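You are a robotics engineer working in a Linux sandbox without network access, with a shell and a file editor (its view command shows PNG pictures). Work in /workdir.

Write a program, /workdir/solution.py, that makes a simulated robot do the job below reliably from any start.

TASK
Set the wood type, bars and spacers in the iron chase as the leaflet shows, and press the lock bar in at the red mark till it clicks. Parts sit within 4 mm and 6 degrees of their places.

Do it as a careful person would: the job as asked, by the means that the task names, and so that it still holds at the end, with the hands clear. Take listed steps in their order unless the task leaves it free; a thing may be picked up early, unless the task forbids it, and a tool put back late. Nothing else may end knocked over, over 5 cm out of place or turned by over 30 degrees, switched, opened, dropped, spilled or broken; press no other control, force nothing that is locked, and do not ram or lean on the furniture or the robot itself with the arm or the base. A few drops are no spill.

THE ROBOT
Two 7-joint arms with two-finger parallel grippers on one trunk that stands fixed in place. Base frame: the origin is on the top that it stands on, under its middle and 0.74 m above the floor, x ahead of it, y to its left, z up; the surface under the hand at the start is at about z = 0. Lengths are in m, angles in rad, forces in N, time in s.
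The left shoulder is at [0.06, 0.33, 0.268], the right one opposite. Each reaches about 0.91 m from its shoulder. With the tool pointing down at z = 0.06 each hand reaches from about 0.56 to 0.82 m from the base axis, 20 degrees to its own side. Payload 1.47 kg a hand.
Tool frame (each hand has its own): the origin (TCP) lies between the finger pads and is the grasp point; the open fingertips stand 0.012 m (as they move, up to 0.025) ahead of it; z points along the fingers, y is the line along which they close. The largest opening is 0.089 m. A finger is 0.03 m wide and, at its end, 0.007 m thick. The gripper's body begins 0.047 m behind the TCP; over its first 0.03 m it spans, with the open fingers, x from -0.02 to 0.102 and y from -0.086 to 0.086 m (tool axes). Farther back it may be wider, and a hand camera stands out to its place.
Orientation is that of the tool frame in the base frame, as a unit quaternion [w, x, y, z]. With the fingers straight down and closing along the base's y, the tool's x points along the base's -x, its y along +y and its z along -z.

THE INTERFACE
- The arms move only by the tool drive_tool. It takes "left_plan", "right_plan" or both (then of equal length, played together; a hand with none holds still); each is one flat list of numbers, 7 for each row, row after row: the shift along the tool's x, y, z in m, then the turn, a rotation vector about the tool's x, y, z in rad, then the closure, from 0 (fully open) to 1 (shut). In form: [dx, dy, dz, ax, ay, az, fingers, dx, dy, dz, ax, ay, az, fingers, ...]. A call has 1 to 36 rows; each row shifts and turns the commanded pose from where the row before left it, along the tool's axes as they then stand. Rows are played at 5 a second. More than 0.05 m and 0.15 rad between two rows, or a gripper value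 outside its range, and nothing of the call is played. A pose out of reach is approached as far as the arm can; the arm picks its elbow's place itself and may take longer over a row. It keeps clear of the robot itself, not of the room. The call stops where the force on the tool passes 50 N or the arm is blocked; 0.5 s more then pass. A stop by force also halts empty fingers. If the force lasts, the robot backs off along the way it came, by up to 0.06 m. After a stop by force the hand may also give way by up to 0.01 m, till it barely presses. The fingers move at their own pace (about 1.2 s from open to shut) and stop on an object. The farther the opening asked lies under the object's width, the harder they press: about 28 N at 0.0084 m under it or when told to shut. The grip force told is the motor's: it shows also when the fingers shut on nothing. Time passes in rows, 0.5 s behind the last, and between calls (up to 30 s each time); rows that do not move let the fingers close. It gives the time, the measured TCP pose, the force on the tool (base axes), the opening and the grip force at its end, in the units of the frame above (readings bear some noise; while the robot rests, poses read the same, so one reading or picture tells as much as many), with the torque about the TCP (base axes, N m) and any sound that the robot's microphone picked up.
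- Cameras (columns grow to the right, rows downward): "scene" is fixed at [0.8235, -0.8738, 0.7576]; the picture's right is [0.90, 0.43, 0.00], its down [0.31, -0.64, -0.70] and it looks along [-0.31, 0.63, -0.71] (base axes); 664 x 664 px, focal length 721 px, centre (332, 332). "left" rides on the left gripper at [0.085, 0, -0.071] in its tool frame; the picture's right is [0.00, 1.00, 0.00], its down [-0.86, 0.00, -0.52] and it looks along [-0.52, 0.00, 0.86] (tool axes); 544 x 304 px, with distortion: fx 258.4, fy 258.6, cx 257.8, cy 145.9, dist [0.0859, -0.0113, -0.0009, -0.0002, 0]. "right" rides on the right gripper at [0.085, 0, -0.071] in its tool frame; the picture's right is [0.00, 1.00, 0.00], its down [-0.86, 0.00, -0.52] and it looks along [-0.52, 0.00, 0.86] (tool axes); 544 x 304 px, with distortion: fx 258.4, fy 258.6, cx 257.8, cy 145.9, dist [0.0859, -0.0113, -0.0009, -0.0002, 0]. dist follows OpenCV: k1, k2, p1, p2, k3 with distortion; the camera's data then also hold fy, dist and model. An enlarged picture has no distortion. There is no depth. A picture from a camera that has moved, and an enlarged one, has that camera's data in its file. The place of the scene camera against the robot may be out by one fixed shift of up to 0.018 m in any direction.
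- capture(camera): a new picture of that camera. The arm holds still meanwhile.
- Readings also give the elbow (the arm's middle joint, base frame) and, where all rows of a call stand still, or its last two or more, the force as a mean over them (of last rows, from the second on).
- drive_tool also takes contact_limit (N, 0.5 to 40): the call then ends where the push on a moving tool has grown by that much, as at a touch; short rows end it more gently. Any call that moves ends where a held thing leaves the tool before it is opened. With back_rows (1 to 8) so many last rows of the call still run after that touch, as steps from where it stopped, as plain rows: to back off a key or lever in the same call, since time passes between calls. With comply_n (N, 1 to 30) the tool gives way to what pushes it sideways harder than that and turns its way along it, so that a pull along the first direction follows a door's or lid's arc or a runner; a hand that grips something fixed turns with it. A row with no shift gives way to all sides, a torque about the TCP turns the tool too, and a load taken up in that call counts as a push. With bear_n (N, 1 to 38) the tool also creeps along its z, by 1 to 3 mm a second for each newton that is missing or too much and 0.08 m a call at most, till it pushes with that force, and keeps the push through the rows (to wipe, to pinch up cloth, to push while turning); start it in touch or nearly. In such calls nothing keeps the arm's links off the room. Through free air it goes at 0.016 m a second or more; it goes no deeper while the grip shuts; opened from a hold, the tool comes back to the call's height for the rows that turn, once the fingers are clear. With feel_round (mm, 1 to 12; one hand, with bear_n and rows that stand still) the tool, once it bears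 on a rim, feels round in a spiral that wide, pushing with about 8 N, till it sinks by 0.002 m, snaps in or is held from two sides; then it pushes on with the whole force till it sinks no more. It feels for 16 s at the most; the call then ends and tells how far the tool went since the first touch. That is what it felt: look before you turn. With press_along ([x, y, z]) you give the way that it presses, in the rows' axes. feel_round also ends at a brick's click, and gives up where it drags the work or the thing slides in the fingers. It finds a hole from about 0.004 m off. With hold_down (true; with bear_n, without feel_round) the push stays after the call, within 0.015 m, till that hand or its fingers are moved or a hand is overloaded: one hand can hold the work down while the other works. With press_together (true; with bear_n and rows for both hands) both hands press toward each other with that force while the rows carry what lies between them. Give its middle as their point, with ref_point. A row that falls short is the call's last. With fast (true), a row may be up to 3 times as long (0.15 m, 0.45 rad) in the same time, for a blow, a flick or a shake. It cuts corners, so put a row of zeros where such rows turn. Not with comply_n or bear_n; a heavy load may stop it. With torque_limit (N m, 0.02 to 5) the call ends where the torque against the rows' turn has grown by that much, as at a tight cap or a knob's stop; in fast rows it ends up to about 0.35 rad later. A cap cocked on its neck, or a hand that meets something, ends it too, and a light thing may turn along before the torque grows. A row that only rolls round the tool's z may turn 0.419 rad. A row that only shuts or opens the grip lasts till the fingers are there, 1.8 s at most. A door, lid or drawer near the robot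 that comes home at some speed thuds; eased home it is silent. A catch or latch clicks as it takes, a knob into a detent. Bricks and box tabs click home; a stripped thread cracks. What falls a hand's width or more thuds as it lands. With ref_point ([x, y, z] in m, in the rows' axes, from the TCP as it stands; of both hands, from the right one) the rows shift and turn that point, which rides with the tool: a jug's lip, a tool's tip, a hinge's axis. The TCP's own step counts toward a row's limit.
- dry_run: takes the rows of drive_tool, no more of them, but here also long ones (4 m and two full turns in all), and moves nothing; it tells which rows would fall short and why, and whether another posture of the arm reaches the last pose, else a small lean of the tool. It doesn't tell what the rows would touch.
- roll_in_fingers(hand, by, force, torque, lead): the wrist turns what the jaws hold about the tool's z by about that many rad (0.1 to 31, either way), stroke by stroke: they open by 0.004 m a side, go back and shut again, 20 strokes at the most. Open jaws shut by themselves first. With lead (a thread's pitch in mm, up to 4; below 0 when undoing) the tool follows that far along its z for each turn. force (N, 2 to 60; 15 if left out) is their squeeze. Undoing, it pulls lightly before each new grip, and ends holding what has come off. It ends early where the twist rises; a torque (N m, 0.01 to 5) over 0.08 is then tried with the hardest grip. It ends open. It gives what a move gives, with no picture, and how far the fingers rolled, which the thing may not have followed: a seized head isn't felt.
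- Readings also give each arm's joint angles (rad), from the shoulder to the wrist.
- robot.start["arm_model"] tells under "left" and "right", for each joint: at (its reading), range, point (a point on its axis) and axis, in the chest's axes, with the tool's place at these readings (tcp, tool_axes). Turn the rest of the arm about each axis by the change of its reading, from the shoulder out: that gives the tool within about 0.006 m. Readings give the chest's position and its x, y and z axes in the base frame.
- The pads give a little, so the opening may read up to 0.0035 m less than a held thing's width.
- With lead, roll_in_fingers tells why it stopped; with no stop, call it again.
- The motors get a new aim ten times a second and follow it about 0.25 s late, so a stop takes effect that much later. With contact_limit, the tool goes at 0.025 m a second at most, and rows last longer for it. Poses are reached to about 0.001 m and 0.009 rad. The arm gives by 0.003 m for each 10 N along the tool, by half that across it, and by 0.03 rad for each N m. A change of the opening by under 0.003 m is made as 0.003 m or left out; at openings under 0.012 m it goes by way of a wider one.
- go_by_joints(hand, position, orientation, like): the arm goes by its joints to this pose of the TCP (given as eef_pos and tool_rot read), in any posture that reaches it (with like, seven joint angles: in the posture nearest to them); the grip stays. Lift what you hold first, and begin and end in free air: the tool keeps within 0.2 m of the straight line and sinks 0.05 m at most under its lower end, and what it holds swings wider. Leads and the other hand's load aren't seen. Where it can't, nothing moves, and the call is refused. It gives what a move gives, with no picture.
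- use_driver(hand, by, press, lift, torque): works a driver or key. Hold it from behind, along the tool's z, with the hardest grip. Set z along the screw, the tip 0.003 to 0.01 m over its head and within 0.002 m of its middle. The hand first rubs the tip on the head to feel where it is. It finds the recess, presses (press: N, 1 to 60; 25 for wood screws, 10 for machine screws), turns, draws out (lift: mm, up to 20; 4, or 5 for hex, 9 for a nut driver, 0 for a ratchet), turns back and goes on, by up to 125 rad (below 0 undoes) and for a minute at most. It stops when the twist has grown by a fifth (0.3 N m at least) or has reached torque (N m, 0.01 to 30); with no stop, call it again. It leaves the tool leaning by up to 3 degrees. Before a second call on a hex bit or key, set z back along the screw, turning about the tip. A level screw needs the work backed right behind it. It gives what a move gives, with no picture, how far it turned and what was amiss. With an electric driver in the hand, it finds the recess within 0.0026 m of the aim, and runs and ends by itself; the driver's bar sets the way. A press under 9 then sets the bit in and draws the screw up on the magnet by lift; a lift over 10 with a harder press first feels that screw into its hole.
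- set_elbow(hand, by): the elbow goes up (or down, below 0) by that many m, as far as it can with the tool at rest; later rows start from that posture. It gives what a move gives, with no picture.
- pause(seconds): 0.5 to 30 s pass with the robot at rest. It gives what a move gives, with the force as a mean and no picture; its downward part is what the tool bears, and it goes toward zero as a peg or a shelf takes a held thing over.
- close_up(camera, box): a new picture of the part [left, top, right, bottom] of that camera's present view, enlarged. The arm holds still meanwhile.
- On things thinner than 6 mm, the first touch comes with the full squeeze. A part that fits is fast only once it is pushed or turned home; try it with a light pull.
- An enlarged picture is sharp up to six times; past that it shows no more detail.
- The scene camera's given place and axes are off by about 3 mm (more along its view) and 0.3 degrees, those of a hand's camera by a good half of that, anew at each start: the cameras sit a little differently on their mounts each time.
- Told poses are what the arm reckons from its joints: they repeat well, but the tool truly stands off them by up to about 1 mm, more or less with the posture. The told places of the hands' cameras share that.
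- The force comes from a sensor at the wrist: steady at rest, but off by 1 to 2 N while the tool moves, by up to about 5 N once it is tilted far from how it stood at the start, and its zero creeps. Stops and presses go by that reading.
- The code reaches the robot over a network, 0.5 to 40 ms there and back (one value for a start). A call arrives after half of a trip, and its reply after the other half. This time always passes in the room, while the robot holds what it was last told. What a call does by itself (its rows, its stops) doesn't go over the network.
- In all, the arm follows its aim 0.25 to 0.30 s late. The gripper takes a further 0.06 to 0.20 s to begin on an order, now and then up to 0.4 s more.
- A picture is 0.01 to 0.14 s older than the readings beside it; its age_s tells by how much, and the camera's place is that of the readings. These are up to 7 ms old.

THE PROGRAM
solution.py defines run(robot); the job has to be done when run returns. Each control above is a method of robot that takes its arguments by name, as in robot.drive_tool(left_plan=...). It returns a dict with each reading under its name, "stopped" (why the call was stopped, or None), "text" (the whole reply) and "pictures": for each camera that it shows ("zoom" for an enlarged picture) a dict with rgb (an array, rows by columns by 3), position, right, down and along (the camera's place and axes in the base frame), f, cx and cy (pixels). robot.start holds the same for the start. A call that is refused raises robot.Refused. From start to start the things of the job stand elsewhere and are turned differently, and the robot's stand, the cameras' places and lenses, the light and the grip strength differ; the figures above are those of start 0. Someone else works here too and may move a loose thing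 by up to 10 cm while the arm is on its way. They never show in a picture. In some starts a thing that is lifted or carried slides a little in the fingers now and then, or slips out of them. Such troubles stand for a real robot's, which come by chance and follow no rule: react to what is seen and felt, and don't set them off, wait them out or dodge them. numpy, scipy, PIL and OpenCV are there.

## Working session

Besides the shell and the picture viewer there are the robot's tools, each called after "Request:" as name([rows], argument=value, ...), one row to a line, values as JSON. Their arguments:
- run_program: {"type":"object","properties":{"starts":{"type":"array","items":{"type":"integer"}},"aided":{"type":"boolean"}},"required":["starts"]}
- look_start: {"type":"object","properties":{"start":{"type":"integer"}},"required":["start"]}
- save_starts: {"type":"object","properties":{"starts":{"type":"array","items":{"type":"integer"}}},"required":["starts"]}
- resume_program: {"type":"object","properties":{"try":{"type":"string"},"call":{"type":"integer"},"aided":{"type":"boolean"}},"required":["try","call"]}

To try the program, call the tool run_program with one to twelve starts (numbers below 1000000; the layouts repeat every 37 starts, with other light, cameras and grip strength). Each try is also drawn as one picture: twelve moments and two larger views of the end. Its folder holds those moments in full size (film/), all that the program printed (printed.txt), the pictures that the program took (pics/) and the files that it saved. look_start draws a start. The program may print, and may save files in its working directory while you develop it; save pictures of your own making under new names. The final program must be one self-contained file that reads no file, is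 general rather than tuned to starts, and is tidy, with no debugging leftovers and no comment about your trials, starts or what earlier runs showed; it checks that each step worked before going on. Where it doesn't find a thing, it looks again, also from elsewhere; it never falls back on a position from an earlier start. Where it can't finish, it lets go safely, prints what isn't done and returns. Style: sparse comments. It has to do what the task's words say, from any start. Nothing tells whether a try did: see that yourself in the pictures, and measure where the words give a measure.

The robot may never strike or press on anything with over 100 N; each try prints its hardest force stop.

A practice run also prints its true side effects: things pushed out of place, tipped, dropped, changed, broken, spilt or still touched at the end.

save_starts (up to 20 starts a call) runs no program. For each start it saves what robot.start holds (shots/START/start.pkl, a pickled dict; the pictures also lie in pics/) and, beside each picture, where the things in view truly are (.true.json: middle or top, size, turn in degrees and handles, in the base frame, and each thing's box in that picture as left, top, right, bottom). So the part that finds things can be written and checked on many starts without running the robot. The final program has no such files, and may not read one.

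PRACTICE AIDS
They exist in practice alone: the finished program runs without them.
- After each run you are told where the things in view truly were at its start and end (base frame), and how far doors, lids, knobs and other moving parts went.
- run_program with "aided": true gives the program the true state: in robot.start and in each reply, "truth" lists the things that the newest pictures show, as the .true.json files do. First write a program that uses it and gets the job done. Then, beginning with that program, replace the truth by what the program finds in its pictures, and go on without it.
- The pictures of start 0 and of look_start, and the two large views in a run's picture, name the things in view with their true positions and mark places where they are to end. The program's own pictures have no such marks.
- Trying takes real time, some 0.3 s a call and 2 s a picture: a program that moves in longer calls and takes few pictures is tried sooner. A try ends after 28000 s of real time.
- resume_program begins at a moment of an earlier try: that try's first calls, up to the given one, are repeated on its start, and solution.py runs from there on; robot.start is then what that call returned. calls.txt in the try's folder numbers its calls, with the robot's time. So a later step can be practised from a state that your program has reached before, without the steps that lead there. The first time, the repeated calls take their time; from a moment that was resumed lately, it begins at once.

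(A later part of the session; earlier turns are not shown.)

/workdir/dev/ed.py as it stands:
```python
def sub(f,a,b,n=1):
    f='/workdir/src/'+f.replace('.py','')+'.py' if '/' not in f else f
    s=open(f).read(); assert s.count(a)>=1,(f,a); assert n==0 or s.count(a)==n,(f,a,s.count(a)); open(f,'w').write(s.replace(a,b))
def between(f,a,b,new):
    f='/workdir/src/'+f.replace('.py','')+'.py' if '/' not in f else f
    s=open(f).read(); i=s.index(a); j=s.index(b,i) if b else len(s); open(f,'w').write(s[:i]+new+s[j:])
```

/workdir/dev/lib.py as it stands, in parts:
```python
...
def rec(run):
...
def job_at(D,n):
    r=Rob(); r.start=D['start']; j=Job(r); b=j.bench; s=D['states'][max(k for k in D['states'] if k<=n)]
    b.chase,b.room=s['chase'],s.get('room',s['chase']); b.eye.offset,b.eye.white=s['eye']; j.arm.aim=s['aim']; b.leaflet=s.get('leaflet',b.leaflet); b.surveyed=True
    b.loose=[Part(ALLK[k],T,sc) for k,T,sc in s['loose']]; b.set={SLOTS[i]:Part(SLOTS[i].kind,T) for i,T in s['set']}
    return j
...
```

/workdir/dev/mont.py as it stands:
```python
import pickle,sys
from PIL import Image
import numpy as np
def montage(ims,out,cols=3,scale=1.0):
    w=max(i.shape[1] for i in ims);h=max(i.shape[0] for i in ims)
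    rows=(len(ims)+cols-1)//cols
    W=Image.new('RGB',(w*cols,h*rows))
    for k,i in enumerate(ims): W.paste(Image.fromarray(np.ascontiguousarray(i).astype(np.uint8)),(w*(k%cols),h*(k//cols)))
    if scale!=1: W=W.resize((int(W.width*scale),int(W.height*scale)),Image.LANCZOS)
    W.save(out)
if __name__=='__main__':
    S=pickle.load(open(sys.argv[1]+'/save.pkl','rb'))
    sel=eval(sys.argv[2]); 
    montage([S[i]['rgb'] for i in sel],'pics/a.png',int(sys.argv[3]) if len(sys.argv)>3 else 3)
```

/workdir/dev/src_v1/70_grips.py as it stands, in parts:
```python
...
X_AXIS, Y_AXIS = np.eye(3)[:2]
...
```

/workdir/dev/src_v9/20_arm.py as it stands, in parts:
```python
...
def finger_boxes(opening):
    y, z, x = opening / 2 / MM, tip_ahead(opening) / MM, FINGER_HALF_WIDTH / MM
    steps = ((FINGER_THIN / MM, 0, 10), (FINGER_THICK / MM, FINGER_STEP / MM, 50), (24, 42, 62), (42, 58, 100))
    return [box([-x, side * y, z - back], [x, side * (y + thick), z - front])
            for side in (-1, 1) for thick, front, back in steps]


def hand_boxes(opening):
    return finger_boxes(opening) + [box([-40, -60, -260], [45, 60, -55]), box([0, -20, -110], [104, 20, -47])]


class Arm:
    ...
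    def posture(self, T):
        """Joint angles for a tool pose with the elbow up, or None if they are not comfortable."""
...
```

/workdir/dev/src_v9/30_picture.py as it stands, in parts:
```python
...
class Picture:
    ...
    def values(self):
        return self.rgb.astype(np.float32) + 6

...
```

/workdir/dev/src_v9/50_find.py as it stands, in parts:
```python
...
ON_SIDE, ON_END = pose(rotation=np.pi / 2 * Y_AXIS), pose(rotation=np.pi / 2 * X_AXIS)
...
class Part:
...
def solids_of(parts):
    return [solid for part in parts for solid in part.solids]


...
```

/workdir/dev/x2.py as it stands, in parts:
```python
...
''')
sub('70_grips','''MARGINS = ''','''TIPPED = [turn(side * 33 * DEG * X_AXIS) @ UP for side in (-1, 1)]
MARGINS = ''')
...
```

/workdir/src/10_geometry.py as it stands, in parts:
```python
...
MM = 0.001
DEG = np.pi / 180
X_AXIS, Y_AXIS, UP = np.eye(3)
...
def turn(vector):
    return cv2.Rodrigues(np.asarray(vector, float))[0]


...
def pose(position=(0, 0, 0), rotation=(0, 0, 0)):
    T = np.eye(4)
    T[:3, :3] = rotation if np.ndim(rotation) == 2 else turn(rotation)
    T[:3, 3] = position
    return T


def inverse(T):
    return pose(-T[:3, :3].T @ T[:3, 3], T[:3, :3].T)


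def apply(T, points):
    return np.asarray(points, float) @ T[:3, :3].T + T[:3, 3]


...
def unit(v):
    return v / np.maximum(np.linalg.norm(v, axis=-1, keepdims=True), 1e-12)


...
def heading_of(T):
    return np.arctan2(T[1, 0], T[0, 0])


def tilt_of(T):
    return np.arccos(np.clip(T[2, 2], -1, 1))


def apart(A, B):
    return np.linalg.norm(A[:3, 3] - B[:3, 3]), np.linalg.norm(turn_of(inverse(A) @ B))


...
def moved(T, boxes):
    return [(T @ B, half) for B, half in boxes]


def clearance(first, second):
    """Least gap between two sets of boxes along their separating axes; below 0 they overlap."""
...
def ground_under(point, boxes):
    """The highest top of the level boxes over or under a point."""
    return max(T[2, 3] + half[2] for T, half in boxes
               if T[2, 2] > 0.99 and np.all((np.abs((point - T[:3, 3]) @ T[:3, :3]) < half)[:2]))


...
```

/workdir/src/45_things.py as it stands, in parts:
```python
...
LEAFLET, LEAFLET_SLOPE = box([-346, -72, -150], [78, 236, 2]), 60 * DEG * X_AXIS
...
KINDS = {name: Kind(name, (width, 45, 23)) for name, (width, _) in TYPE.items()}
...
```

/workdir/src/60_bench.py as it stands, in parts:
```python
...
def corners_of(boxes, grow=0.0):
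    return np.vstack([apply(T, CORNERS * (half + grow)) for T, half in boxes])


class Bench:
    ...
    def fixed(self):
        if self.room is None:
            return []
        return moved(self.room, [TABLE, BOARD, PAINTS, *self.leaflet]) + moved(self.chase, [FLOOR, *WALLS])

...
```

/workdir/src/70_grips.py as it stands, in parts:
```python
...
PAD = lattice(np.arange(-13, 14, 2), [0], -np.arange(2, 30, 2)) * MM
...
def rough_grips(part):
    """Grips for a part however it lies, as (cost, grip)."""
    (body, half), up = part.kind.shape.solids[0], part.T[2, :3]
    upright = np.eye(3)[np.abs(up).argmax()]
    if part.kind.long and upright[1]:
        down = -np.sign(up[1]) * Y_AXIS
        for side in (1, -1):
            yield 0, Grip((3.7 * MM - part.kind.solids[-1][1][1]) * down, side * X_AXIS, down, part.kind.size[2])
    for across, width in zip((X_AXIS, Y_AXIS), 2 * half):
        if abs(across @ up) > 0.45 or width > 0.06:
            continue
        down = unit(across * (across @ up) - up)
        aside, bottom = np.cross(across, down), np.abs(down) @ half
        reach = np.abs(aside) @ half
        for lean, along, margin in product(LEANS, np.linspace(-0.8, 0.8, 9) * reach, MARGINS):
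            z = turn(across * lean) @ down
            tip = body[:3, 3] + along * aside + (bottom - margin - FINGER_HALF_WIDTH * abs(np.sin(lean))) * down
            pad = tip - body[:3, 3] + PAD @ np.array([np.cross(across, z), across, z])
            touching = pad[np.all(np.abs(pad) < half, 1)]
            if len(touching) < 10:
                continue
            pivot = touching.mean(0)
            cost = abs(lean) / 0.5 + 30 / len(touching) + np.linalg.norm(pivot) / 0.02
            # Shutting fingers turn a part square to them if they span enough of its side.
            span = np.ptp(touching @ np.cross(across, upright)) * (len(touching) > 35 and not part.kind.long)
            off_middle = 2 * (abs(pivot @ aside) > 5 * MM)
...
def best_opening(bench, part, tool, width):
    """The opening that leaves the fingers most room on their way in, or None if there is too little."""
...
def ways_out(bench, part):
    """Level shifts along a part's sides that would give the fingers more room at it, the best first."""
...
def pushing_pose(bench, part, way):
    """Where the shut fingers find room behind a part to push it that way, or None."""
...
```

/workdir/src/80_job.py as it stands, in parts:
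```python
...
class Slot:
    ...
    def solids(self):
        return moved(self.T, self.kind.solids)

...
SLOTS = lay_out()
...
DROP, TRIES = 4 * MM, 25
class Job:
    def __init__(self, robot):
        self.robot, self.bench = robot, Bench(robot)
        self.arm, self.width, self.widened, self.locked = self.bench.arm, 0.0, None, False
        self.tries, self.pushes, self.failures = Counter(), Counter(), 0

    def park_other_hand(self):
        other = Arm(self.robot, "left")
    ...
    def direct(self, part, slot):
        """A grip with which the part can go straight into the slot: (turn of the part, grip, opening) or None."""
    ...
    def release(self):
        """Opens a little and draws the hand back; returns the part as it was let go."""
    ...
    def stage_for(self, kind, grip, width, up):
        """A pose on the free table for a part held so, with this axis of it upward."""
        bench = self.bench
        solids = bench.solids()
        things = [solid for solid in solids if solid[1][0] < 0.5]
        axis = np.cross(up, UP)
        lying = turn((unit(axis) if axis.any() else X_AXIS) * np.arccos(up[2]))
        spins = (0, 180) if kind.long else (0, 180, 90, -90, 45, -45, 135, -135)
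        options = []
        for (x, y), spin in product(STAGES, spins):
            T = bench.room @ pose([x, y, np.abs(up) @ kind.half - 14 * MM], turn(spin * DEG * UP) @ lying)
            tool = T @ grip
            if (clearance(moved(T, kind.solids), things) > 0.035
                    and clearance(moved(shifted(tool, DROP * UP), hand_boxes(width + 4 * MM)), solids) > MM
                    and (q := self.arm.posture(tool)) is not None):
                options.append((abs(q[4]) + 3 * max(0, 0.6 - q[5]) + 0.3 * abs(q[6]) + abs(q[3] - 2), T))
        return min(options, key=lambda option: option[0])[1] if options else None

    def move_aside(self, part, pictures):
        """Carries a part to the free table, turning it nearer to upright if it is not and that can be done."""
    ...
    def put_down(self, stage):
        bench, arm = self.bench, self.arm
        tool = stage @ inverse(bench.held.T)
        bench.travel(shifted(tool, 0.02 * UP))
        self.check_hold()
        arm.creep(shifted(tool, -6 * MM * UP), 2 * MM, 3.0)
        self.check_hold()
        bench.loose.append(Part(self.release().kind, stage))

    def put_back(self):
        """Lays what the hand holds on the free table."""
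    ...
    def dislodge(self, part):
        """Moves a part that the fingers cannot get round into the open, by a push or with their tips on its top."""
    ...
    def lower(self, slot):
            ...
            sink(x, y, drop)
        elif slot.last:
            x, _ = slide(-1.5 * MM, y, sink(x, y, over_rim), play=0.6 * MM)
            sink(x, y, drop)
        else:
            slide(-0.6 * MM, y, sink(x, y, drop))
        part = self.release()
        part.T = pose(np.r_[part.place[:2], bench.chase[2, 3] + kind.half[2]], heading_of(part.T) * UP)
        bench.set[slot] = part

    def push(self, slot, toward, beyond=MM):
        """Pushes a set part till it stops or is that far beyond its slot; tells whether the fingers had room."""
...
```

Request:
resume_program(try="040_start36", call=287, aided=true)

```text
start 36: the program ran to its end; ended at 918 s after 258 calls; force stops 0; side effects: none; picture: runs/042_start36/film.png
truly, at the start (base frame, m): furniture bar middle [0.331, -0.249, 0.018], turned -45.0 degrees; blank spacer middle [0.692, -0.395, 0.018], turned 144.0 degrees; poster letter o middle [0.877, -0.516, 0.018], turned 148.0 degrees; poster letter p middle [0.41, -0.249, 0.021], turned -59.0 degrees; poster letter e middle [0.384, -0.078, 0.021], turned -48.0 degrees; poster letter n middle [0.756, -0.609, 0.021], turned 124.0 degrees; blank spacer middle [0.725, -0.523, 0.018], turned -167.0 degrees; furniture bar middle [0.656, -0.574, 0.018], turned -45.0 degrees; poster letter s middle [0.483, -0.196, 0.021], turned -47.0 degrees; poster letter t middle [0.655, -0.477, 0.021], turned -45.0 degrees; poster letter u middle [0.435, -0.148, 0.021], turned -41.0 degrees; poster letter d middle [0.757, -0.47, 0.021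], turned -42.0 degrees; poster letter i middle [0.321, -0.065, 0.021], turned 103.0 degrees; poster letter o middle [0.368, -0.214, 0.021], turned -37.0 degrees; furniture bar middle [0.295, -0.285, 0.018], turned -45.0 degrees; lock bar middle [0.597, -0.605, 0.02], turned -65.0 degrees
truly, at the end (base frame, m): furniture bar middle [0.528, -0.378, 0.023], turned 135.0 degrees; blank spacer middle [0.504, -0.311, 0.023], turned -45.0 degrees; poster letter o middle [0.463, -0.356, 0.026], turned 135.0 degrees; poster letter p middle [0.557, -0.363, 0.026], turned -45.0 degrees; poster letter e middle [0.539, -0.346, 0.026], turned -45.0 degrees; poster letter n middle [0.521, -0.328, 0.026], turned -45.0 degrees; blank spacer middle [0.593, -0.399, 0.023], turned -45.0 degrees; furniture bar middle [0.571, -0.334, 0.023], turned -45.0 degrees; poster letter s middle [0.548, -0.441, 0.026], turned -45.0 degrees; poster letter t middle [0.53, -0.423, 0.026], turned -45.0 degrees; poster letter u middle [0.511, -0.404, 0.026], turned -45.0 degrees; poster letter d middle [0.492, -0.385, 0.026], turned -45.0 degrees; poster letter i middle [0.478, -0.371, 0.026], turned 135.0 degrees; poster letter o middle [0.576, -0.382, 0.026], turned -45.0 degrees; furniture bar middle [0.485, -0.421, 0.023], turned -45.0 degrees; lock bar middle [0.47, -0.435, 0.025], turned -45.0 degrees
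The forme is set and the lock bar has clicked.
```

```bash
cd /workdir; head -14 runs/042_start36/log.txt | cut -c1-150
```

```text
#287 survey 8 lock(210,-100,6 t0 0.79) T(159,31,6 t0 0.73) O(345,162,3 t17 0.89) I(-367,86,7 t0 0.79) bar(-230,-88,3 t0 0.89) S(-160,109,7 t0 0.81) D(
#295 t=535 SLOT 8 O(345,161,5 t17 0.90) loose 8 TRUE-EST [-0.1 -0.  -0.9] yaw 0 tilt 17
   #301 picked O open 53 width 26.8 read 27.6 lean 55 TRUE-EST [-0.1 -0.  -0.9] yaw 0 tilt 17
      #303 drive cont=3.0 row 11 touch  [-0.4, -0.3, 0.3]
   #305 released [ -50.  -243.9    5.1] [   4.5  -20.7 -133.9]
   #305 staged [ -50.  -245.     4.1] [   4.6  -20.8 -133.8]
      #308 go_by    [0.2, 0.4, -0.4]
      #313 go_by    [0.1, 0.2, -0.4]
#316 t=582 SLOT 8 O(-56,-240,-2 t0 0.85) loose 8 TRUE-EST [0.2 0.2 0.1] yaw 0 tilt 0
   #322 picked O open 63 width 45.0 read 44.8 lean 0 TRUE-EST [0.3 0.9 0.1] yaw 0 tilt 0
   #324 held [0. 0. 0.] [0. 0. 0.] 0.68 TRUE-EST [-0.2  0.1 -0.7] yaw -0 tilt 0
   #329 released [ -0.4 -10.9  -0.2] [-0.2 -0.2 -0.2]
   #335 pushed 8 back [-0.4  1.3] opening 0
   #339 inspect 9/9 O(-0.0,0.5,-0.8|0.94) TRUE-EST [0.2 0.3 0. ] yaw 1 tilt 0 
```

```bash
cd /workdir/dev; nproc; cat > p6.py <<'E'
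from lib import *
from multiprocessing import Pool
R,P,S,D=rec('040_start36'); del R,P; D['rec']=[]
def one(seed):
    rng=np.random.default_rng(seed); j=job_at(D,43); b=j.bench
    at=[(0.5197,-0.3145),(0.5197,-0.385),(0.4843,-0.35)][seed%3]
    b.room=b.chase=pose([*at,0.0143],-45*DEG*UP)
    b.leaflet=moved(pose([rng.uniform(.215,.275),rng.uniform(.188,.215),.0475],turn(rng.uniform(-2,2)*DEG*UP)@turn(LEAFLET_SLOPE)),[LEAFLET])
    while 1:
        k=KINDS[rng.choice(list('OPEI')+['spacer'])]; mode=rng.choice(['flat','flat','lean','side'])
        if mode=='flat': T=pose([rng.uniform(-.38,.37),rng.uniform(.10,.145),k.half[2]-5*MM],rng.uniform(0,7)*UP)
        elif mode=='lean': T=pose([rng.choice([-1,1])*rng.uniform(.2,.37),.158,k.half[2]-7.5*MM],turn(rng.normal()*.15*UP)@turn(-15*DEG*X_AXIS))
        else: T=pose([rng.choice([-1,1])*rng.uniform(.2,.40),rng.uniform(.165,.18),k.half[0]-14*MM],rng.uniform(0,7)*UP)@ON_SIDE
        p=Part(k,b.room@T)
        if clearance(p.solids,b.fixed[3:])>1*MM and clearance(p.solids,b.fixed[:2])>-2*MM: break
    b.loose=[p]; b.set={}; slot=next(s for s in SLOTS if s.kind is k)
    j.pick=j.put_down=lambda *a:None
    class Did(Exception): pass
    def did(*a,**k): raise Did
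    j.arm.fingers=did
    if j.direct(p,slot): r='direct'
    elif j.move_aside(p,[]): r='aside'
    else:
        try: j.dislodge(p)
        except Did: r='dislodge %s %s'%((b.room[:3,:3].T@ways_out(b,p)[0]*1e3)[:2].round(), any(pushing_pose(b,p,w) is not None for w in ways_out(b,p)))
        except Trouble as e: r='NONE '+str(e)
    return str(mode),r,k.name,(T[:3,3]*1e3).round(),round(np.arctan2(T[1,1],T[0,1])/DEG%180),round(np.linalg.norm((p.place-j.arm.shoulder)[:2]),3),round(clearance(p.solids,b.fixed[3:4])*1e3)
with Pool(4) as pool: out=pool.map(one,range(200),1)
print(Counter((o[0],o[1].split()[0]) for o in out))
for o in sorted(out,key=lambda o:(o[0],o[3][0])):
    if o[1] not in('direct','aside') : print(*o)
E
time OMP_NUM_THREADS=1 python3 p6.py 2>&1 | cut -c1-260 | head -60
```

```text
2
Counter({('flat', 'direct'): 84, ('flat', 'aside'): 52, ('lean', 'direct'): 32, ('side', 'aside'): 21, ('lean', 'aside'): 6, ('side', 'dislodge'): 3, ('side', 'NONE'): 2})
side NONE the spacer has no way out spacer [317. 179.  -3.] 57 0.825 1
side NONE the I has no way out I [356. 177.  -7.] 149 0.844 3
side dislodge [-12.  -2.] False O [360. 168.  -1.] 9 0.855 10
side dislodge [-12.  -2.] False I [383. 178.  -7.] 98 0.866 23
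side dislodge [-10.   7.] False E [390. 171.  -2.] 143 0.868 17
real	1m2.796s
user	2m3.069s
sys	0m0.186s
```

```bash
cd /workdir/dev; python3 - <<'E'
from ed import *
sub('70_grips','''    for across, width in zip((X_AXIS, Y_AXIS), 2 * half):
''','''    for across, width in zip(np.eye(3)[:3 - part.kind.long], part.kind.size):
''')
sub('70_grips','''        reach = np.abs(aside) @ half
''','''        middle, reach = body[:3, 3] * (1 - across), np.abs(aside) @ half
''')
sub('70_grips','''            tip = body[:3, 3] + along * aside''','''            tip = middle + along * aside''')
sub('70_grips','''            pad = tip - body[:3, 3] + PAD''','''            pad = tip - middle + PAD''')
E
sed -n 26,66p ../src/70_grips.py; time OMP_NUM_THREADS=1 python3 p6.py 2>&1 | cut -c1-260 | head -60
```

```text
    along = 0 if kind.long else FINGER_HALF_WIDTH + 1.5 * MM - kind.half[0]
    return Grip(np.array([along, 0, kind.half[2] - depth]), side * X_AXIS, -UP, 2 * kind.solids[-1][1][1])


def rough_grips(part):
    """Grips for a part however it lies, as (cost, grip)."""
    (body, half), up = part.kind.shape.solids[0], part.T[2, :3]
    upright = np.eye(3)[np.abs(up).argmax()]
    if part.kind.long and upright[1]:
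        down = -np.sign(up[1]) * Y_AXIS
        for side in (1, -1):
            yield 0, Grip((3.7 * MM - part.kind.solids[-1][1][1]) * down, side * X_AXIS, down, part.kind.size[2])
    for across, width in zip(np.eye(3)[:3 - part.kind.long], part.kind.size):
        if abs(across @ up) > 0.45 or width > 0.06:
            continue
        down = unit(across * (across @ up) - up)
        aside, bottom = np.cross(across, down), np.abs(down) @ half
        middle, reach = body[:3, 3] * (1 - across), np.abs(aside) @ half
        for lean, along, margin in product(LEANS, np.linspace(-0.8, 0.8, 9) * reach, MARGINS):
            z = turn(across * lean) @ down
            tip = middle + along * aside + (bottom - margin - FINGER_HALF_WIDTH * abs(np.sin(lean))) * down
            pad = tip - middle + PAD @ np.array([np.cross(across, z), across, z])
            touching = pad[np.all(np.abs(pad) < half, 1)]
            if len(touching) < 10:
                continue
            pivot = touching.mean(0)
            cost = abs(lean) / 0.5 + 30 / len(touching) + np.linalg.norm(pivot) / 0.02
            # Shutting fingers turn a part square to them if they span enough of its side.
            span = np.ptp(touching @ np.cross(across, upright)) * (len(touching) > 35 and not part.kind.long)
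            off_middle = 2 * (abs(pivot @ aside) > 5 * MM)
            for side, skew in product((1, -1), SKEWS):
                if not skew or span > 16 * MM:
                    grip = Grip(tip, side * np.cross(across, z), z, width, skew * upright, pivot)
                    yield cost + abs(skew) / 0.15 + off_middle * bool(skew), grip


def best_opening(bench, part, tool, width):
    """The opening that leaves the fingers most room on their way in, or None if there is too little."""
    if any(bench.arm.posture(T) is None for T in (tool, backed(tool, HOVER))):
        return None
    others = near(part.place, bench.solids(but=part), 0.2)
Counter({('flat', 'direct'): 84, ('flat', 'aside'): 52, ('lean', 'direct'): 32, ('side', 'aside'): 21, ('lean', 'aside'): 6, ('side', 'dislodge'): 3, ('side', 'NONE'): 2})
side NONE the spacer has no way out spacer [317. 179.  -3.] 57 0.825 1
side NONE the I has no way out I [356. 177.  -7.] 149 0.844 3
side dislodge [-12.  -2.] False O [360. 168.  -1.] 9 0.855 10
side dislodge [-12.  -2.] False I [383. 178.  -7.] 98 0.866 23
side dislodge [-10.   7.] False E [390. 171.  -2.] 143 0.868 17
real	1m23.351s
user	2m44.466s
sys	0m0.252s
```

```bash
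cd /workdir/dev; python3 - <<'E'
from ed import *
sub('70_grips','''    for across, width in zip(np.eye(3)[:3 - part.kind.long], part.kind.size):
''','''    for across, width in zip((X_AXIS, Y_AXIS), 2 * half):
''')
sub('70_grips','''        middle, reach = body[:3, 3] * (1 - across), np.abs(aside) @ half
''','''        reach = np.abs(aside) @ half
''')
sub('70_grips','''            tip = middle + along * aside''','''            tip = body[:3, 3] + along * aside''')
sub('70_grips','''            pad = tip - middle + PAD''','''            pad = tip - body[:3, 3] + PAD''')
E
cat chaos.py | head -40; grep -h "^DROPS" ../runs/037_*/solution.py 2>/dev/null | head -1; awk 'length>120' ../src/*.py
```

```text
# ================= chaos (dev only): the robot itself drops parts and takes set ones out
CH = dict(rng=None, drops=None, outs=None, n=0, live=False)
def chaos_init(j):
    if CH['rng'] is None:
        rng = CH['rng'] = np.random.default_rng(int(j.robot.start['pictures']['right']['rgb'].sum()) + SEED)
        CH['drops'] = set(rng.choice(18, DROPS, replace=False).tolist())
        ks = sorted(rng.choice(np.arange(4, 16), OUTS, replace=False).tolist())
        CH['outs'] = {k: int(rng.choice([i for i in range(k - 1) if SLOTS[i].kind.letter] + ([0] if k == 4 else [7] if k in (9, 10, 11) else []))) for k in ks}
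        log('CHAOS', CH['drops'], CH['outs'])
_travel = Bench.travel
def travel(b, goal, **kw):
    j = JOB[0]; arm = j.arm
    if b.held and not CH['live'] and b.near_chase(goal[:3, 3], 0):
        CH['n'] += 1
        if CH['n'] - 1 in CH['drops']:
            real = j.robot.drive_tool
            def once(**k):
                del j.robot.drive_tool
                rows = np.array(k['right_plan']).reshape(-1, 7); cut = int(CH['rng'].integers(0, len(rows))); shut = rows[0, 6]
                rows = rows[:cut + 3].copy(); rows[cut:, 6] = 1 - (j.width + 0.012) / OPEN
                real(right_plan=rows.ravel().tolist())
                r = dict(real(right_plan=[0.0] * 6 + [float(shut)])); r['stopped'] = 'chaos'
                log('   CHAOS drop', b.held.kind.name, 'row', cut, 'at', apply(inverse(b.room), np.array(r['right_eef_pos'])) * 1e3)
                return r
            j.robot.drive_tool = once
    return _travel(b, goal, **kw)
Bench.travel = travel
def take_out(j, i):
    b, arm, slot = j.bench, j.arm, SLOTS[i]; part = b.set[slot]; kind = slot.kind; rng = CH['rng']
    top = part.T @ pose([0.055 * kind.long, 0, 0])
    w = kind.size[1]; tips = (14.0 if i == 0 else 5 if kind.long else 18.3) * MM
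    if i == 7: tips = 24.5 * MM; return log('   CHAOS skipped')
    tool = pose(np.r_[top[:2, 3], b.chase[2, 3] + tips + tip_ahead(w)], pointing_down(b.nearer(heading_of(b.chase))))
    arm.fingers(w + 8 * MM); b.travel(shifted(tool, 0.03 * UP)); arm.creep(tool); arm.fingers(w - 12 * MM)
    arm.line(shifted(tool, 0.035 * UP), step=0.005)
    n = len(b.set)
    spot = [0, -0.055, 0.002] if n <= 8 and (kind.long or rng.random() < 0.6) else [rng.uniform(-.08, .08), -0.16, -0.012]
    goal = pose(apply(b.chase, spot) + (tips + tip_ahead(w)) * UP + (tool[:3, 3] - part.place) * [1, 1, 0], turn(rng.uniform(-.5, .5) * UP * (not kind.long)) @ tool[:3, :3])
    arm.line(pose(np.r_[goal[:2, 3], arm.aim[2, 3]], goal[:3, :3])); arm.creep(goal); arm.fingers(w + 6 * MM); arm.line(shifted(goal, 0.05 * UP))
DROPS, OUTS, SEED = 4, 0, 7
```

```bash
cd /workdir; cp -r src dev/src_v10; python3 dev/build.py chaos 4 1 11
```

```text
2165 lines
```

Request:
run_program(starts=[8,12,16,25], aided=true)

```text
start 8: the program ran to its end; ended at 1355 s after 795 calls; force stops 0; side effects: none; picture: runs/043_start8/film.png
truly, at the start (base frame, m): furniture bar middle [0.331, -0.178, 0.018], turned -45.0 degrees; blank spacer middle [0.711, -0.324, 0.018], turned -133.0 degrees; poster letter o middle [0.892, -0.466, 0.019], turned 109.0 degrees; poster letter p middle [0.462, -0.191, 0.021], turned 149.0 degrees; poster letter e middle [0.385, -0.054, 0.021], turned 127.0 degrees; poster letter n middle [0.852, -0.546, 0.019], turned 88.0 degrees; blank spacer middle [0.701, -0.474, 0.018], turned -35.0 degrees; furniture bar middle [0.656, -0.503, 0.018], turned -45.0 degrees; poster letter s middle [0.534, -0.153, 0.021], turned 41.0 degrees; poster letter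 t middle [0.651, -0.383, 0.021], turned -98.0 degrees; poster letter u middle [0.449, -0.124, 0.021], turned -145.0 degrees; poster letter d middle [0.757, -0.4, 0.021], turned -42.0 degrees; poster letter i middle [0.31, -0.081, 0.021], turned 52.0 degrees; poster letter o middle [0.38, -0.132, 0.021], turned -45.0 degrees; furniture bar middle [0.295, -0.214, 0.018], turned -45.0 degrees; lock bar middle [0.661, -0.63, 0.02], turned -64.0 degrees
truly, at the end (base frame, m): furniture bar middle [0.485, -0.35, 0.023], turned 135.0 degrees; blank spacer middle [0.504, -0.24, 0.023], turned -45.0 degrees; poster letter o middle [0.463, -0.285, 0.026], turned 135.0 degrees; poster letter p middle [0.557, -0.293, 0.026], turned -45.0 degrees; poster letter e middle [0.539, -0.275, 0.026], turned -45.0 degrees; poster letter n middle [0.521, -0.257, 0.026], turned 135.0 degrees; blank spacer middle [0.593, -0.329, 0.023], turned 135.0 degrees; furniture bar middle [0.571, -0.264, 0.023], turned -45.0 degrees; poster letter s middle [0.548, -0.37, 0.026], turned -45.0 degrees; poster letter t middle [0.529, -0.352, 0.026], turned -45.0 degrees; poster letter u middle [0.511, -0.333, 0.026], turned -45.0 degrees; poster letter d middle [0.492, -0.314, 0.026], turned -45.0 degrees; poster letter i middle [0.477, -0.3, 0.026], turned -45.0 degrees; poster letter o middle [0.576, -0.312, 0.026], turned 135.0 degrees; furniture bar middle [0.528, -0.307, 0.023], turned -45.0 degrees; lock bar middle [0.47, -0.364, 0.025], turned -45.0 degrees
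Setback: a move was cut short (chaos).
Setback: a move was cut short (chaos).
Setback: the bar is no longer where it was.
Setback: a move was cut short (chaos).
Setback: a move was cut short (chaos).
The forme is set and the lock bar has clicked.

start 12: the program ran to its end; ended at 1744 s after 998 calls; force stops 0; side effects: none; picture: runs/043_start12/film.png
truly, at the start (base frame, m): furniture bar middle [0.331, -0.178, 0.018], turned -45.0 degrees; blank spacer middle [0.709, -0.351, 0.018], turned -47.0 degrees; poster letter o middle [0.888, -0.461, 0.019], turned -40.0 degrees; poster letter p middle [0.429, -0.18, 0.021], turned -45.0 degrees; poster letter e middle [0.387, -0.029, 0.021], turned -47.0 degrees; poster letter n middle [0.769, -0.583, 0.021], turned -3.0 degrees; blank spacer middle [0.703, -0.47, 0.018], turned -1.0 degrees; furniture bar middle [0.656, -0.503, 0.018], turned -45.0 degrees; poster letter s middle [0.483, -0.125, 0.021], turned -47.0 degrees; poster letter t middle [0.643, -0.374, 0.021], turned -40.0 degrees; poster letter u middle [0.41, -0.089, 0.021], turned -130.0 degrees; poster letter d middle [0.757, -0.4, 0.021], turned -42.0 degrees; poster letter i middle [0.32, -0.045, 0.021], turned 156.0 degrees; poster letter o middle [0.352, -0.127, 0.021], turned -150.0 degrees; furniture bar middle [0.295, -0.214, 0.018], turned -45.0 degrees; lock bar middle [0.602, -0.562, 0.02], turned 97.0 degrees
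truly, at the end (base frame, m): furniture bar middle [0.571, -0.263, 0.023], turned -45.0 degrees; blank spacer middle [0.504, -0.24, 0.023], turned -45.0 degrees; poster letter o middle [0.462, -0.287, 0.026], turned -44.0 degrees; poster letter p middle [0.557, -0.293, 0.026], turned -45.0 degrees; poster letter e middle [0.539, -0.275, 0.026], turned -45.0 degrees; poster letter n middle [0.521, -0.257, 0.026], turned -45.0 degrees; blank spacer middle [0.595, -0.33, 0.023], turned -45.0 degrees; furniture bar middle [0.528, -0.307, 0.023], turned -45.0 degrees; poster letter s middle [0.483, -0.125, 0.021], turned -47.0 degrees; poster letter t middle [0.643, -0.374, 0.021], turned -40.0 degrees; poster letter u middle [0.41, -0.089, 0.021], turned -130.0 degrees; poster letter d middle [0.757, -0.4, 0.021], turned -42.0 degrees; poster letter i middle [0.496, -0.551, 0.007], turned -45.0 degrees; poster letter o middle [0.576, -0.312, 0.026], turned 135.0 degrees; furniture bar middle [0.295, -0.214, 0.018], turned -45.0 degrees; lock bar middle [0.602, -0.562, 0.02], turned 97.0 degrees
Setback: a move was cut short (chaos).
Setback: a move was cut short (chaos).
Setback: a move was cut short (chaos).
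Stopped: a step failed again and again.
Not done: the I (part 10) is not in its place; the D (part 11) is not in its place; the U (part 12) is not in its place; the T (part 13) is not in its place; the S (part 14) is not in its place; the bar (part 15) is not in its place; the lock (part 16) is not in its place; the lock bar has not clicked.

start 16: the program ran to its end; ended at 1375 s after 785 calls; force stops 0; side effects: none; picture: runs/043_start16/film.png
truly, at the start (base frame, m): furniture bar middle [0.296, -0.214, 0.018], turned -45.0 degrees; blank spacer middle [0.663, -0.363, 0.018], turned -136.0 degrees; poster letter o middle [0.827, -0.493, 0.021], turned -58.0 degrees; poster letter p middle [0.404, -0.231, 0.021], turned -99.0 degrees; poster letter n middle [0.775, -0.56, 0.021], turned -17.0 degrees; blank spacer middle [0.668, -0.489, 0.018], turned -39.0 degrees; furniture bar middle [0.621, -0.539, 0.018], turned -45.0 degrees; poster letter s middle [0.47, -0.182, 0.021], turned 116.0 degrees; poster letter t middle [0.592, -0.439, 0.021], turned -110.0 degrees; poster letter u middle [0.225, -0.023, 0.013], turned 173.0 degrees; poster letter d middle [0.717, -0.443, 0.021], turned 159.0 degrees; poster letter i middle [0.235, -0.108, 0.021], turned 40.0 degrees; poster letter o middle [0.357, -0.177, 0.021], turned -101.0 degrees; furniture bar middle [0.257, -0.285, 0.018], turned -60.0 degrees; lock bar middle [0.585, -0.575, 0.02], turned -45.0 degrees; iron chase middle [0.484, -0.35, 0.019], turned -45.0 degrees
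truly, at the end (base frame, m): furniture bar middle [0.536, -0.299, 0.023], turned -45.0 degrees; blank spacer middle [0.469, -0.275, 0.023], turned 135.0 degrees; poster letter o middle [0.428, -0.321, 0.026], turned -45.0 degrees; poster letter p middle [0.522, -0.328, 0.026], turned -45.0 degrees; poster letter e middle [0.504, -0.31, 0.026], turned -45.0 degrees; poster letter n middle [0.486, -0.292, 0.026], turned -45.0 degrees; blank spacer middle [0.559, -0.366, 0.023], turned -45.0 degrees; furniture bar middle [0.493, -0.342, 0.023], turned -45.0 degrees; poster letter s middle [0.513, -0.406, 0.026], turned -45.0 degrees; poster letter t middle [0.495, -0.387, 0.026], turned -45.0 degrees; poster letter u middle [0.476, -0.369, 0.026], turned -45.0 degrees; poster letter d middle [0.457, -0.35, 0.026], turned -45.0 degrees; poster letter i middle [0.442, -0.335, 0.026], turned -45.0 degrees; poster letter o middle [0.541, -0.348, 0.026], turned -45.0 degrees; furniture bar middle [0.449, -0.385, 0.023], turned -45.0 degrees; lock bar middle [0.435, -0.4, 0.025], turned -45.0 degrees
Setback: a move was cut short (chaos).
Setback: a move was cut short (chaos).
Setback: a move was cut short (chaos).
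Setback: a move was cut short (chaos).
The forme is set and the lock bar has clicked.

start 25: the program ran to its end; ended at 1403 s after 811 calls; force stops 1, the hardest at 55 N; side effects: none; picture: runs/043_start25/film.png
truly, at the start (base frame, m): furniture bar middle [0.331, -0.249, 0.018], turned -45.0 degrees; blank spacer middle [0.687, -0.411, 0.018], turned -135.0 degrees; poster letter o middle [0.805, -0.518, 0.021], turned -53.0 degrees; poster letter p middle [0.414, -0.233, 0.021], turned -97.0 degrees; poster letter e middle [0.324, -0.016, 0.018], turned 86.0 degrees; poster letter n middle [0.751, -0.573, 0.021], turned -44.0 degrees; blank spacer middle [0.717, -0.537, 0.018], turned 44.0 degrees; furniture bar middle [0.638, -0.543, 0.018], turned 130.0 degrees; poster letter s middle [0.483, -0.196, 0.021], turned -47.0 degrees; poster letter t middle [0.655, -0.477, 0.021], turned -45.0 degrees; poster letter u middle [0.4, -0.117, 0.021], turned -120.0 degrees; poster letter d middle [0.751, -0.448, 0.021], turned -54.0 degrees; poster letter i middle [0.315, -0.117, 0.021], turned -44.0 degrees; poster letter o middle [0.346, -0.198, 0.021], turned -169.0 degrees; furniture bar middle [0.295, -0.285, 0.018], turned -45.0 degrees; lock bar middle [0.62, -0.61, 0.02], turned -45.0 degrees
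truly, at the end (base frame, m): furniture bar middle [0.528, -0.377, 0.023], turned -45.0 degrees; blank spacer middle [0.504, -0.311, 0.023], turned -45.0 degrees; poster letter o middle [0.463, -0.356, 0.026], turned -45.0 degrees; poster letter p middle [0.557, -0.364, 0.026], turned -45.0 degrees; poster letter e middle [0.54, -0.346, 0.026], turned -45.0 degrees; poster letter n middle [0.522, -0.328, 0.026], turned 135.0 degrees; blank spacer middle [0.595, -0.401, 0.023], turned 135.0 degrees; furniture bar middle [0.571, -0.334, 0.023], turned 135.0 degrees; poster letter s middle [0.549, -0.442, 0.026], turned -45.0 degrees; poster letter t middle [0.53, -0.423, 0.026], turned -45.0 degrees; poster letter u middle [0.512, -0.405, 0.026], turned -45.0 degrees; poster letter d middle [0.492, -0.386, 0.026], turned -45.0 degrees; poster letter i middle [0.477, -0.371, 0.026], turned -45.0 degrees; poster letter o middle [0.576, -0.383, 0.026], turned 135.0 degrees; furniture bar middle [0.485, -0.421, 0.023], turned -45.0 degrees; lock bar middle [0.47, -0.435, 0.025], turned -45.0 degrees
Setback: a move was cut short (chaos).
Setback: a move was cut short (chaos).
Setback: a move was cut short (chaos).
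Setback: a move was cut short (chaos).
The forme is set and the lock bar has clicked.
```

```bash
cd /workdir; grep -h "leaflet" runs/043_*/log.txt; echo; grep -n -m1 -A30 "SLOT 9" runs/043_start12/log.txt | grep -v "go_by" | cut -c1-150 | sed 's/^[0-9]*-//'; echo ....; grep -n -B7 -A3 -iE "passed|50 N|force limit|blocked" runs/043_start25/log.txt | cut -c1-170 | head -30
```

```text
#27 leaflet [227.7 202.   47.5] yaw 2.0
#26 leaflet [232.3 194.9  47.5] yaw -0.3
#26 leaflet [281.2 208.6  47.5] yaw 0.6
#28 leaflet [246.3 204.6  47.5] yaw -0.7

138:#554 t=942 SLOT 9 I(-332,50,7 t0 0.83) loose 7 TRUE-EST [0.  0.1 0.1] yaw 0 tilt 0
   #560 picked I open 63 width 45.0 read 44.9 lean 0 TRUE-EST [0.3 0.3 0.1] yaw 0 tilt 0
   CHAOS drop I row 12 at [-26.3 -34.2  63.7]
   #562 lower TROUBLE a move was cut short (chaos)
   #567 hunt I 3.1s I(-26,-25,7 t90 0.52) TRUE-EST [ 0.4 -0.6 -0.6] yaw -37 tilt 90
#567 round [-26.4 -34.1   0.2] 7 bar(-230,-88,3 t0 0.89) U(-237,83,7 t0 0.93) D(228,108,7 t0 0.81) lock(233,-118,6 t0 0.82) S(-161,109,6 t0 0.75) 
   #571 inspect 9/9 O(0.1,-0.2,0.3|0.95) TRUE-EST [-0.2 -0.6 -0.1] yaw 1 tilt 0 
#571 recovered
   #579 hunt I 7.3s I(-25,-25,7 t90 0.57) TRUE-EST [-0.3 -0.4 -0.6] yaw -39 tilt 90
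#579 t=987 SLOT 9 I(-25,-25,7 t90 0.57) loose 7 TRUE-EST [-0.3 -0.4 -0.6] yaw -39 tilt 90
      #583 drive cont=3.0 row 23 touch  [0.0, -0.8, 0.7]
   #583 touched I -0.4 TRUE-EST [-0.3 -0.4 -0.6] yaw -39 tilt 90
      #584 drive bear=3 pres=[0.00027904345784992527, -0.0005313497752250796, 0.9999998199010662]   [0.4, 0.5, 3.2]
   #585 dragged I(-21,-50,7 t90 0.57)
#593 t=1030 SLOT 9 I(-21,-50,7 t90 0.71) loose 7 TRUE-EST [-0.8 -0.5 -0.6] yaw -9 tilt 90
      #596 drive cont=3.0 row 23 touch  [-0.1, -0.7, 0.7]
   #596 touched I -0.4 TRUE-EST [-0.8 -0.5 -0.6] yaw -9 tilt 90
      #597 drive bear=3 pres=[0.0005312288380802845, 0.0002786737552775429, 0.9999998200684137]   [-0.9, 0.1, 3.2]
   #598 dragged I(18,-43,7 t90 0.71)
#606 t=1069 SLOT 9 I(17,-43,7 t90 0.76) loose 7 TRUE-EST [-0.4  0.3 -0.6] yaw 3 tilt 90
   #612 picked I open 51 width 45.0 read 44.9 lean 0 TRUE-EST [-0.5  0.3 -0.6] yaw 1 tilt 90
      #614 drive cont=3.0 row 13 touch  [0.1, -0.8, 0.8]
   #616 released [ 250.6 -245.5   -6.7] [127.1   0.2 127.1]
   #616 staged [ 250. -245.   -7.] [-127.3    0.  -127.3]
#624 t=1106 SLOT 9 I(250,-245,-7 t90 0.80) loose 7 TRUE-EST [-0.2 -0.  -0.4] yaw -66 tilt 90
   #630 picked I open 63 width 45.0 read 45.2 lean 0 TRUE-EST [-0.1 -0.1 -0.4] yaw -68 tilt 90
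      #632 drive cont=3.0 row 13 touch  [0.0, -1.0, 0.9]
   #634 released [ 150.4 -185.6   -7.5] [127.3  -0.2 127.2]
   #634 staged [ 150. -185.   -7.] [-127.3    0.  -127.3]
#642 t=1136 SLOT 9 I(150,-185,-7 t90 0.84) loose 7 TRUE-EST [-0.1  0.4 -0.4] yaw 85 tilt 90
   #648 picked I open 63 width 45.0 read 44.9 lean 0 TRUE-EST [-0.1  0.3 -0.4] yaw 84 tilt 90
....
129-   #505 inspect 10/10 P(-0.1,-3.3,0.0|0.93) O(0.0,-3.1,0.7|0.95) ba(-0.4,0.3,0.4|0.41) N(0.2,-0.8,-2.6|0.80) TRUE-EST [ 1.3 -0.3  0.2] yaw -0 tilt 0 
130-#509 t=872 SLOT 3 E(13,-161,-2 t0 0.88) loose 6 TRUE-EST [-0.  -0.3  0.3] yaw -0 tilt 0
131-   #515 pushed 4 right [ 2.6 -3.3] opening 0
132-   #521 pushed 4 front [ 2.6 -3.8] opening 0
133-   #525 inspect 10/10 P(1.3,-3.3,0.3|0.92) O(1.2,-3.2,-0.2|0.95) ba(-0.4,0.3,0.4|0.45) N(0.2,-0.9,-2.8|0.79) TRUE-EST [ 1.1 -0.4  0.2] yaw -0 tilt 0 
134-#529 t=902 SLOT 3 E(13,-161,-2 t0 0.89) loose 6 TRUE-EST [ 0.2 -0.2  0.3] yaw -0 tilt 0
135-   #535 picked E open 63 width 45.0 read 45.0 lean 0 TRUE-EST [0.1 0.4 0.3] yaw -1 tilt 0
136:      #537 drive  row 1 (right hand): the force on the tool passed its limit at 55 N (the readings are from after the stop)  [-0.3, 0.3, -0.3]
137-   CHAOS drop E row 6 at [ 1.3 13.  76.3]
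138-   #537 lower TROUBLE a move was cut short (chaos)
139-   #542 hunt E 3.8s E(48,-38,15 t176 0.91) TRUE-EST [ 0.6  0.3 -3.5] yaw -0 tilt 180
```

```bash
cd /workdir/dev; cat > p7.py <<'E'
from lib import *
R,P,S,D=rec('043_start12'); del R,P
def trial(j,part):
    out=[]
    j.pick=lambda part,g,op,pics: out.append('lean %.0f skew %.0f open %.0f'%(180-tilt_of(part.T@g.approach)/DEG,apart(g.T,g.approach)[1]/DEG,op*1e3))
    j.put_down=lambda st: out.append('stage tilt %.0f at %s'%(tilt_of(st)/DEG,(apply(inverse(j.bench.room),st[:3,3])*1e3).round()))
    return j.move_aside(part,[]),out
for n in [k for k in sorted(S) if k>600][:3]:
    j=job_at(D,n); b=j.bench; part=[p for p in b.loose if p.kind.name=='I'][0]
    print(n,apply(inverse(b.room),part.place)*1e3,(inverse(b.room)@part.T)[:3,:3].round(1).tolist(),trial(j,part))
    c=Counter()
    for cost,g in rough_grips(part):
        fingers = corners_of(moved(g.T, finger_boxes(g.width))); up=UP
        height, steep = np.abs(up) @ part.kind.half, -up @ g.T[:3, 2]; drop = max(1.5 * MM - (fingers @ up).min() - height, 0)
        if steep>.45 and drop<DROP:
            tool=part.T@g.approach
            c[round(180-tilt_of(tool)/DEG),round(apart(g.T,g.approach)[1]/DEG),b.arm.posture(tool) is not None,bool(clearance(moved(tool,hand_boxes(g.width)),b.solids(but=part))>1.5*MM),bool(best_opening(b,part,tool,g.width)), j.stage_for(part.kind,g.T,g.width,up) is not None]+=1
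    for k in sorted(c): print('   lean,skew,reach,clear,opening,stage',k,c[k])
E
OMP_NUM_THREADS=1 python3 p7.py | cut -c1-200 | head -50
```

```text
616 [ 250. -245.   -7.] [[-0.0, 0.0, 1.0], [0.0, -1.0, -0.0], [1.0, 0.0, 0.0]] (True, ['lean 0 skew 0 open 63', 'stage tilt 90 at [ 150. -185.   -7.]'])
   lean,skew,reach,clear,opening,stage (30, 0, False, True, False, False) 1
   lean,skew,reach,clear,opening,stage (30, 0, True, True, False, True) 1
   lean,skew,reach,clear,opening,stage (44, 0, False, False, False, True) 1
   lean,skew,reach,clear,opening,stage (44, 0, False, True, False, False) 1
   lean,skew,reach,clear,opening,stage (54, 0, False, False, False, True) 3
   lean,skew,reach,clear,opening,stage (54, 0, False, True, False, True) 3
   lean,skew,reach,clear,opening,stage (60, 0, False, False, False, True) 5
   lean,skew,reach,clear,opening,stage (60, 0, False, True, False, True) 5
634 [ 150. -185.   -7.] [[-0.0, 0.0, 1.0], [0.0, -1.0, -0.0], [1.0, 0.0, 0.0]] (True, ['lean 0 skew 0 open 63', 'stage tilt 90 at [ 250. -245.   -7.]'])
   lean,skew,reach,clear,opening,stage (30, 0, False, True, False, False) 1
   lean,skew,reach,clear,opening,stage (30, 0, True, False, False, True) 1
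   lean,skew,reach,clear,opening,stage (44, 0, False, True, False, False) 1
   lean,skew,reach,clear,opening,stage (44, 0, True, False, False, True) 1
   lean,skew,reach,clear,opening,stage (54, 0, False, False, False, True) 6
   lean,skew,reach,clear,opening,stage (60, 0, False, False, False, True) 10
652 [ 250. -245.   -7.] [[-0.0, 0.0, 1.0], [0.0, -1.0, -0.0], [1.0, 0.0, 0.0]] (True, ['lean 0 skew 0 open 63', 'stage tilt 90 at [ 150. -185.   -7.]'])
   lean,skew,reach,clear,opening,stage (30, 0, False, True, False, False) 1
   lean,skew,reach,clear,opening,stage (30, 0, True, True, False, True) 1
   lean,skew,reach,clear,opening,stage (44, 0, False, False, False, True) 1
   lean,skew,reach,clear,opening,stage (44, 0, False, True, False, False) 1
   lean,skew,reach,clear,opening,stage (54, 0, False, False, False, True) 3
   lean,skew,reach,clear,opening,stage (54, 0, False, True, False, True) 3
   lean,skew,reach,clear,opening,stage (60, 0, False, False, False, True) 5
   lean,skew,reach,clear,opening,stage (60, 0, False, True, False, True) 5
```

```bash
cd /workdir/dev; cat > p8.py <<'E'
from lib import *
from multiprocessing import Pool
R,P,S,D=rec('043_start12'); del R,P; D['rec']=[]
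def one(seed):
    rng=np.random.default_rng(seed); j=job_at(D,sorted(S)[rng.integers(8)]); b=j.bench
    at=[(0.5197,-0.3145),(0.5197,-0.385),(0.4843,-0.35)][seed%3]; new=pose([*at,0.0143],-45*DEG*UP); M=new@inverse(b.room)
    b.room=b.chase=new
    for p in [*b.loose,*b.set.values()]: p.T=M@p.T
    while 1:
        k=KINDS[rng.choice(list('OEII')+['spacer','spacer','lock','bar'])]
        ways={'side':ON_SIDE,'down':ON_SIDE@ON_SIDE,'end':ON_END} if k.letter else {'side':ON_SIDE,'end':ON_END} if not k.long else {'side':ON_END}
        if k.name=='lock': ways['down']=ON_SIDE@ON_SIDE
        mode=str(rng.choice(list(ways))); W=ways[mode] if rng.random()<.5 else inverse(ways[mode])
        x,y=rng.uniform(-.25,.3),rng.uniform(-.25,.1)
        T=b.room@pose([x,y,0],rng.uniform(0,7)*UP)@W; T[2,3]=ground_under(T[:3,3],b.fixed)+np.abs(T[2,:3])@k.half
        p=Part(k,T)
        if clearance(p.solids,b.fixed)>-.1*MM and clearance(p.solids,solids_of([*b.loose,*b.set.values()]))>12*MM: break
    b.loose.append(p); slot=[s for s in SLOTS if s.kind is k][-1]; seq=[]
    j.pick=lambda part,*a: b.loose.remove(part)
    def put(st):
        if k.long and 20*DEG<tilt_of(st)<50*DEG: st=pose([*st[:2,3],b.room[2,3]-.014+k.half[2]],heading_of(st)*UP)
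        if k.name=='spacer' and abs(st[2,2])<.5 and rng.random()<.5: st=st@ON_SIDE@ON_SIDE
        p.T=st; b.loose.append(p); seq.append(round(tilt_of(st)/DEG))
    j.put_down=put
    for i in range(9):
        j.tries[slot]+=1
        if j.direct(p,slot): return k.name,mode,i,seq
        if not j.move_aside(p,[]): return k.name,mode,'stuck%d'%i,seq,round(x,2),round(y,2)
    return k.name,mode,'LOOP',seq
with Pool(2) as pool: out=pool.map(one,range(int(sys.argv[1])),1)
for key in sorted({o[:2] for o in out}): print(key,dict(Counter(str(o[2]) for o in out if o[:2]==key)))
for o in out:
    if str(o[2]).startswith('stuck') and o[2]!='stuck0': print(o)
E
time OMP_NUM_THREADS=1 python3 p8.py 120 2>&1 | cut -c1-200 | tail -30
```

```text
('E', 'down') {'2': 3}
('E', 'end') {'stuck0': 1, '1': 6}
('E', 'side') {'2': 2, '1': 3, 'stuck0': 1}
('I', 'down') {'2': 9, '3': 2}
('I', 'end') {'1': 11}
('I', 'side') {'3': 1, '2': 1, '1': 4, 'LOOP': 2}
('O', 'down') {'2': 6}
('O', 'end') {'1': 5, 'stuck0': 1}
('O', 'side') {'1': 4}
('bar', 'side') {'1': 9}
('lock', 'down') {'LOOP': 5, 'stuck0': 1}
('lock', 'side') {'1': 5, 'stuck0': 3}
('spacer', 'end') {'1': 18, '2': 2}
('spacer', 'side') {'1': 9, '4': 1, 'stuck0': 1, '2': 2, 'LOOP': 1, '3': 1}
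real	1m38.217s
user	3m13.092s
sys	0m0.138s
```

```bash
cd /workdir/dev; python3 - <<'E'
from ed import *
sub('80_job','''                options.append((abs(q[4]) + 3 * max(0, 0.6 - q[5]) + 0.3 * abs(q[6]) + abs(q[3] - 2), T))
''','''                strain = abs(q[4]) + 3 * max(0, 0.6 - q[5]) + 0.3 * abs(q[6]) + abs(q[3] - 2)
                # A toppled part is taken again from the side of its face; chance keeps that from going in circles.
                facing = T[:2, 2] @ unit((self.arm.shoulder - T[:3, 3])[:2]) * (not kind.long)
                options.append((strain - 2 * facing + self.chance.uniform(0, 2 * max(self.stagings - 1, 0)), T))
''')
sub('80_job','''        self.tries, self.pushes, self.failures = Counter(), Counter(), 0
''','''        self.tries, self.pushes, self.failures = Counter(), Counter(), 0
        self.stagings, self.chance = 0, np.random.default_rng(0)
''')
sub('80_job','''        bench.loose.append(Part(self.release().kind, stage))
''','''        bench.loose.append(Part(self.release().kind, stage))
        self.stagings += 1
''')
sub('80_job','''        bench.set[slot] = part

    def push(''','''        bench.set[slot], self.stagings = part, 0

    def push(''')
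sub('/workdir/dev/p8.py','p.T=st; b.loose.append(p);','p.T=st; j.stagings+=1; b.loose.append(p);')
sub('/workdir/dev/p8.py',"if k.name=='lock': ways['down']=ON_SIDE@ON_SIDE","j.chance=rng")
E
time OMP_NUM_THREADS=1 python3 p8.py 300 2>&1 | cut -c1-200 | tail -30
```

```text
('E', 'down') {'2': 7}
('E', 'end') {'stuck0': 2, '1': 13, '2': 1}
('E', 'side') {'1': 10, '2': 2}
('I', 'down') {'stuck0': 2, '2': 27, '3': 5}
('I', 'end') {'1': 33, 'stuck0': 2}
('I', 'side') {'2': 8, '1': 8, '3': 3, 'stuck0': 2}
('O', 'down') {'2': 13}
('O', 'end') {'1': 14, 'stuck0': 1}
('O', 'side') {'1': 12}
('bar', 'side') {'1': 21, 'stuck0': 4}
('lock', 'side') {'stuck0': 5, '1': 13}
('spacer', 'end') {'1': 46, '2': 6, 'stuck0': 1}
('spacer', 'side') {'1': 22, '2': 11, 'stuck0': 3, '3': 3}
real	3m43.194s
user	7m19.578s
sys	0m0.216s
```

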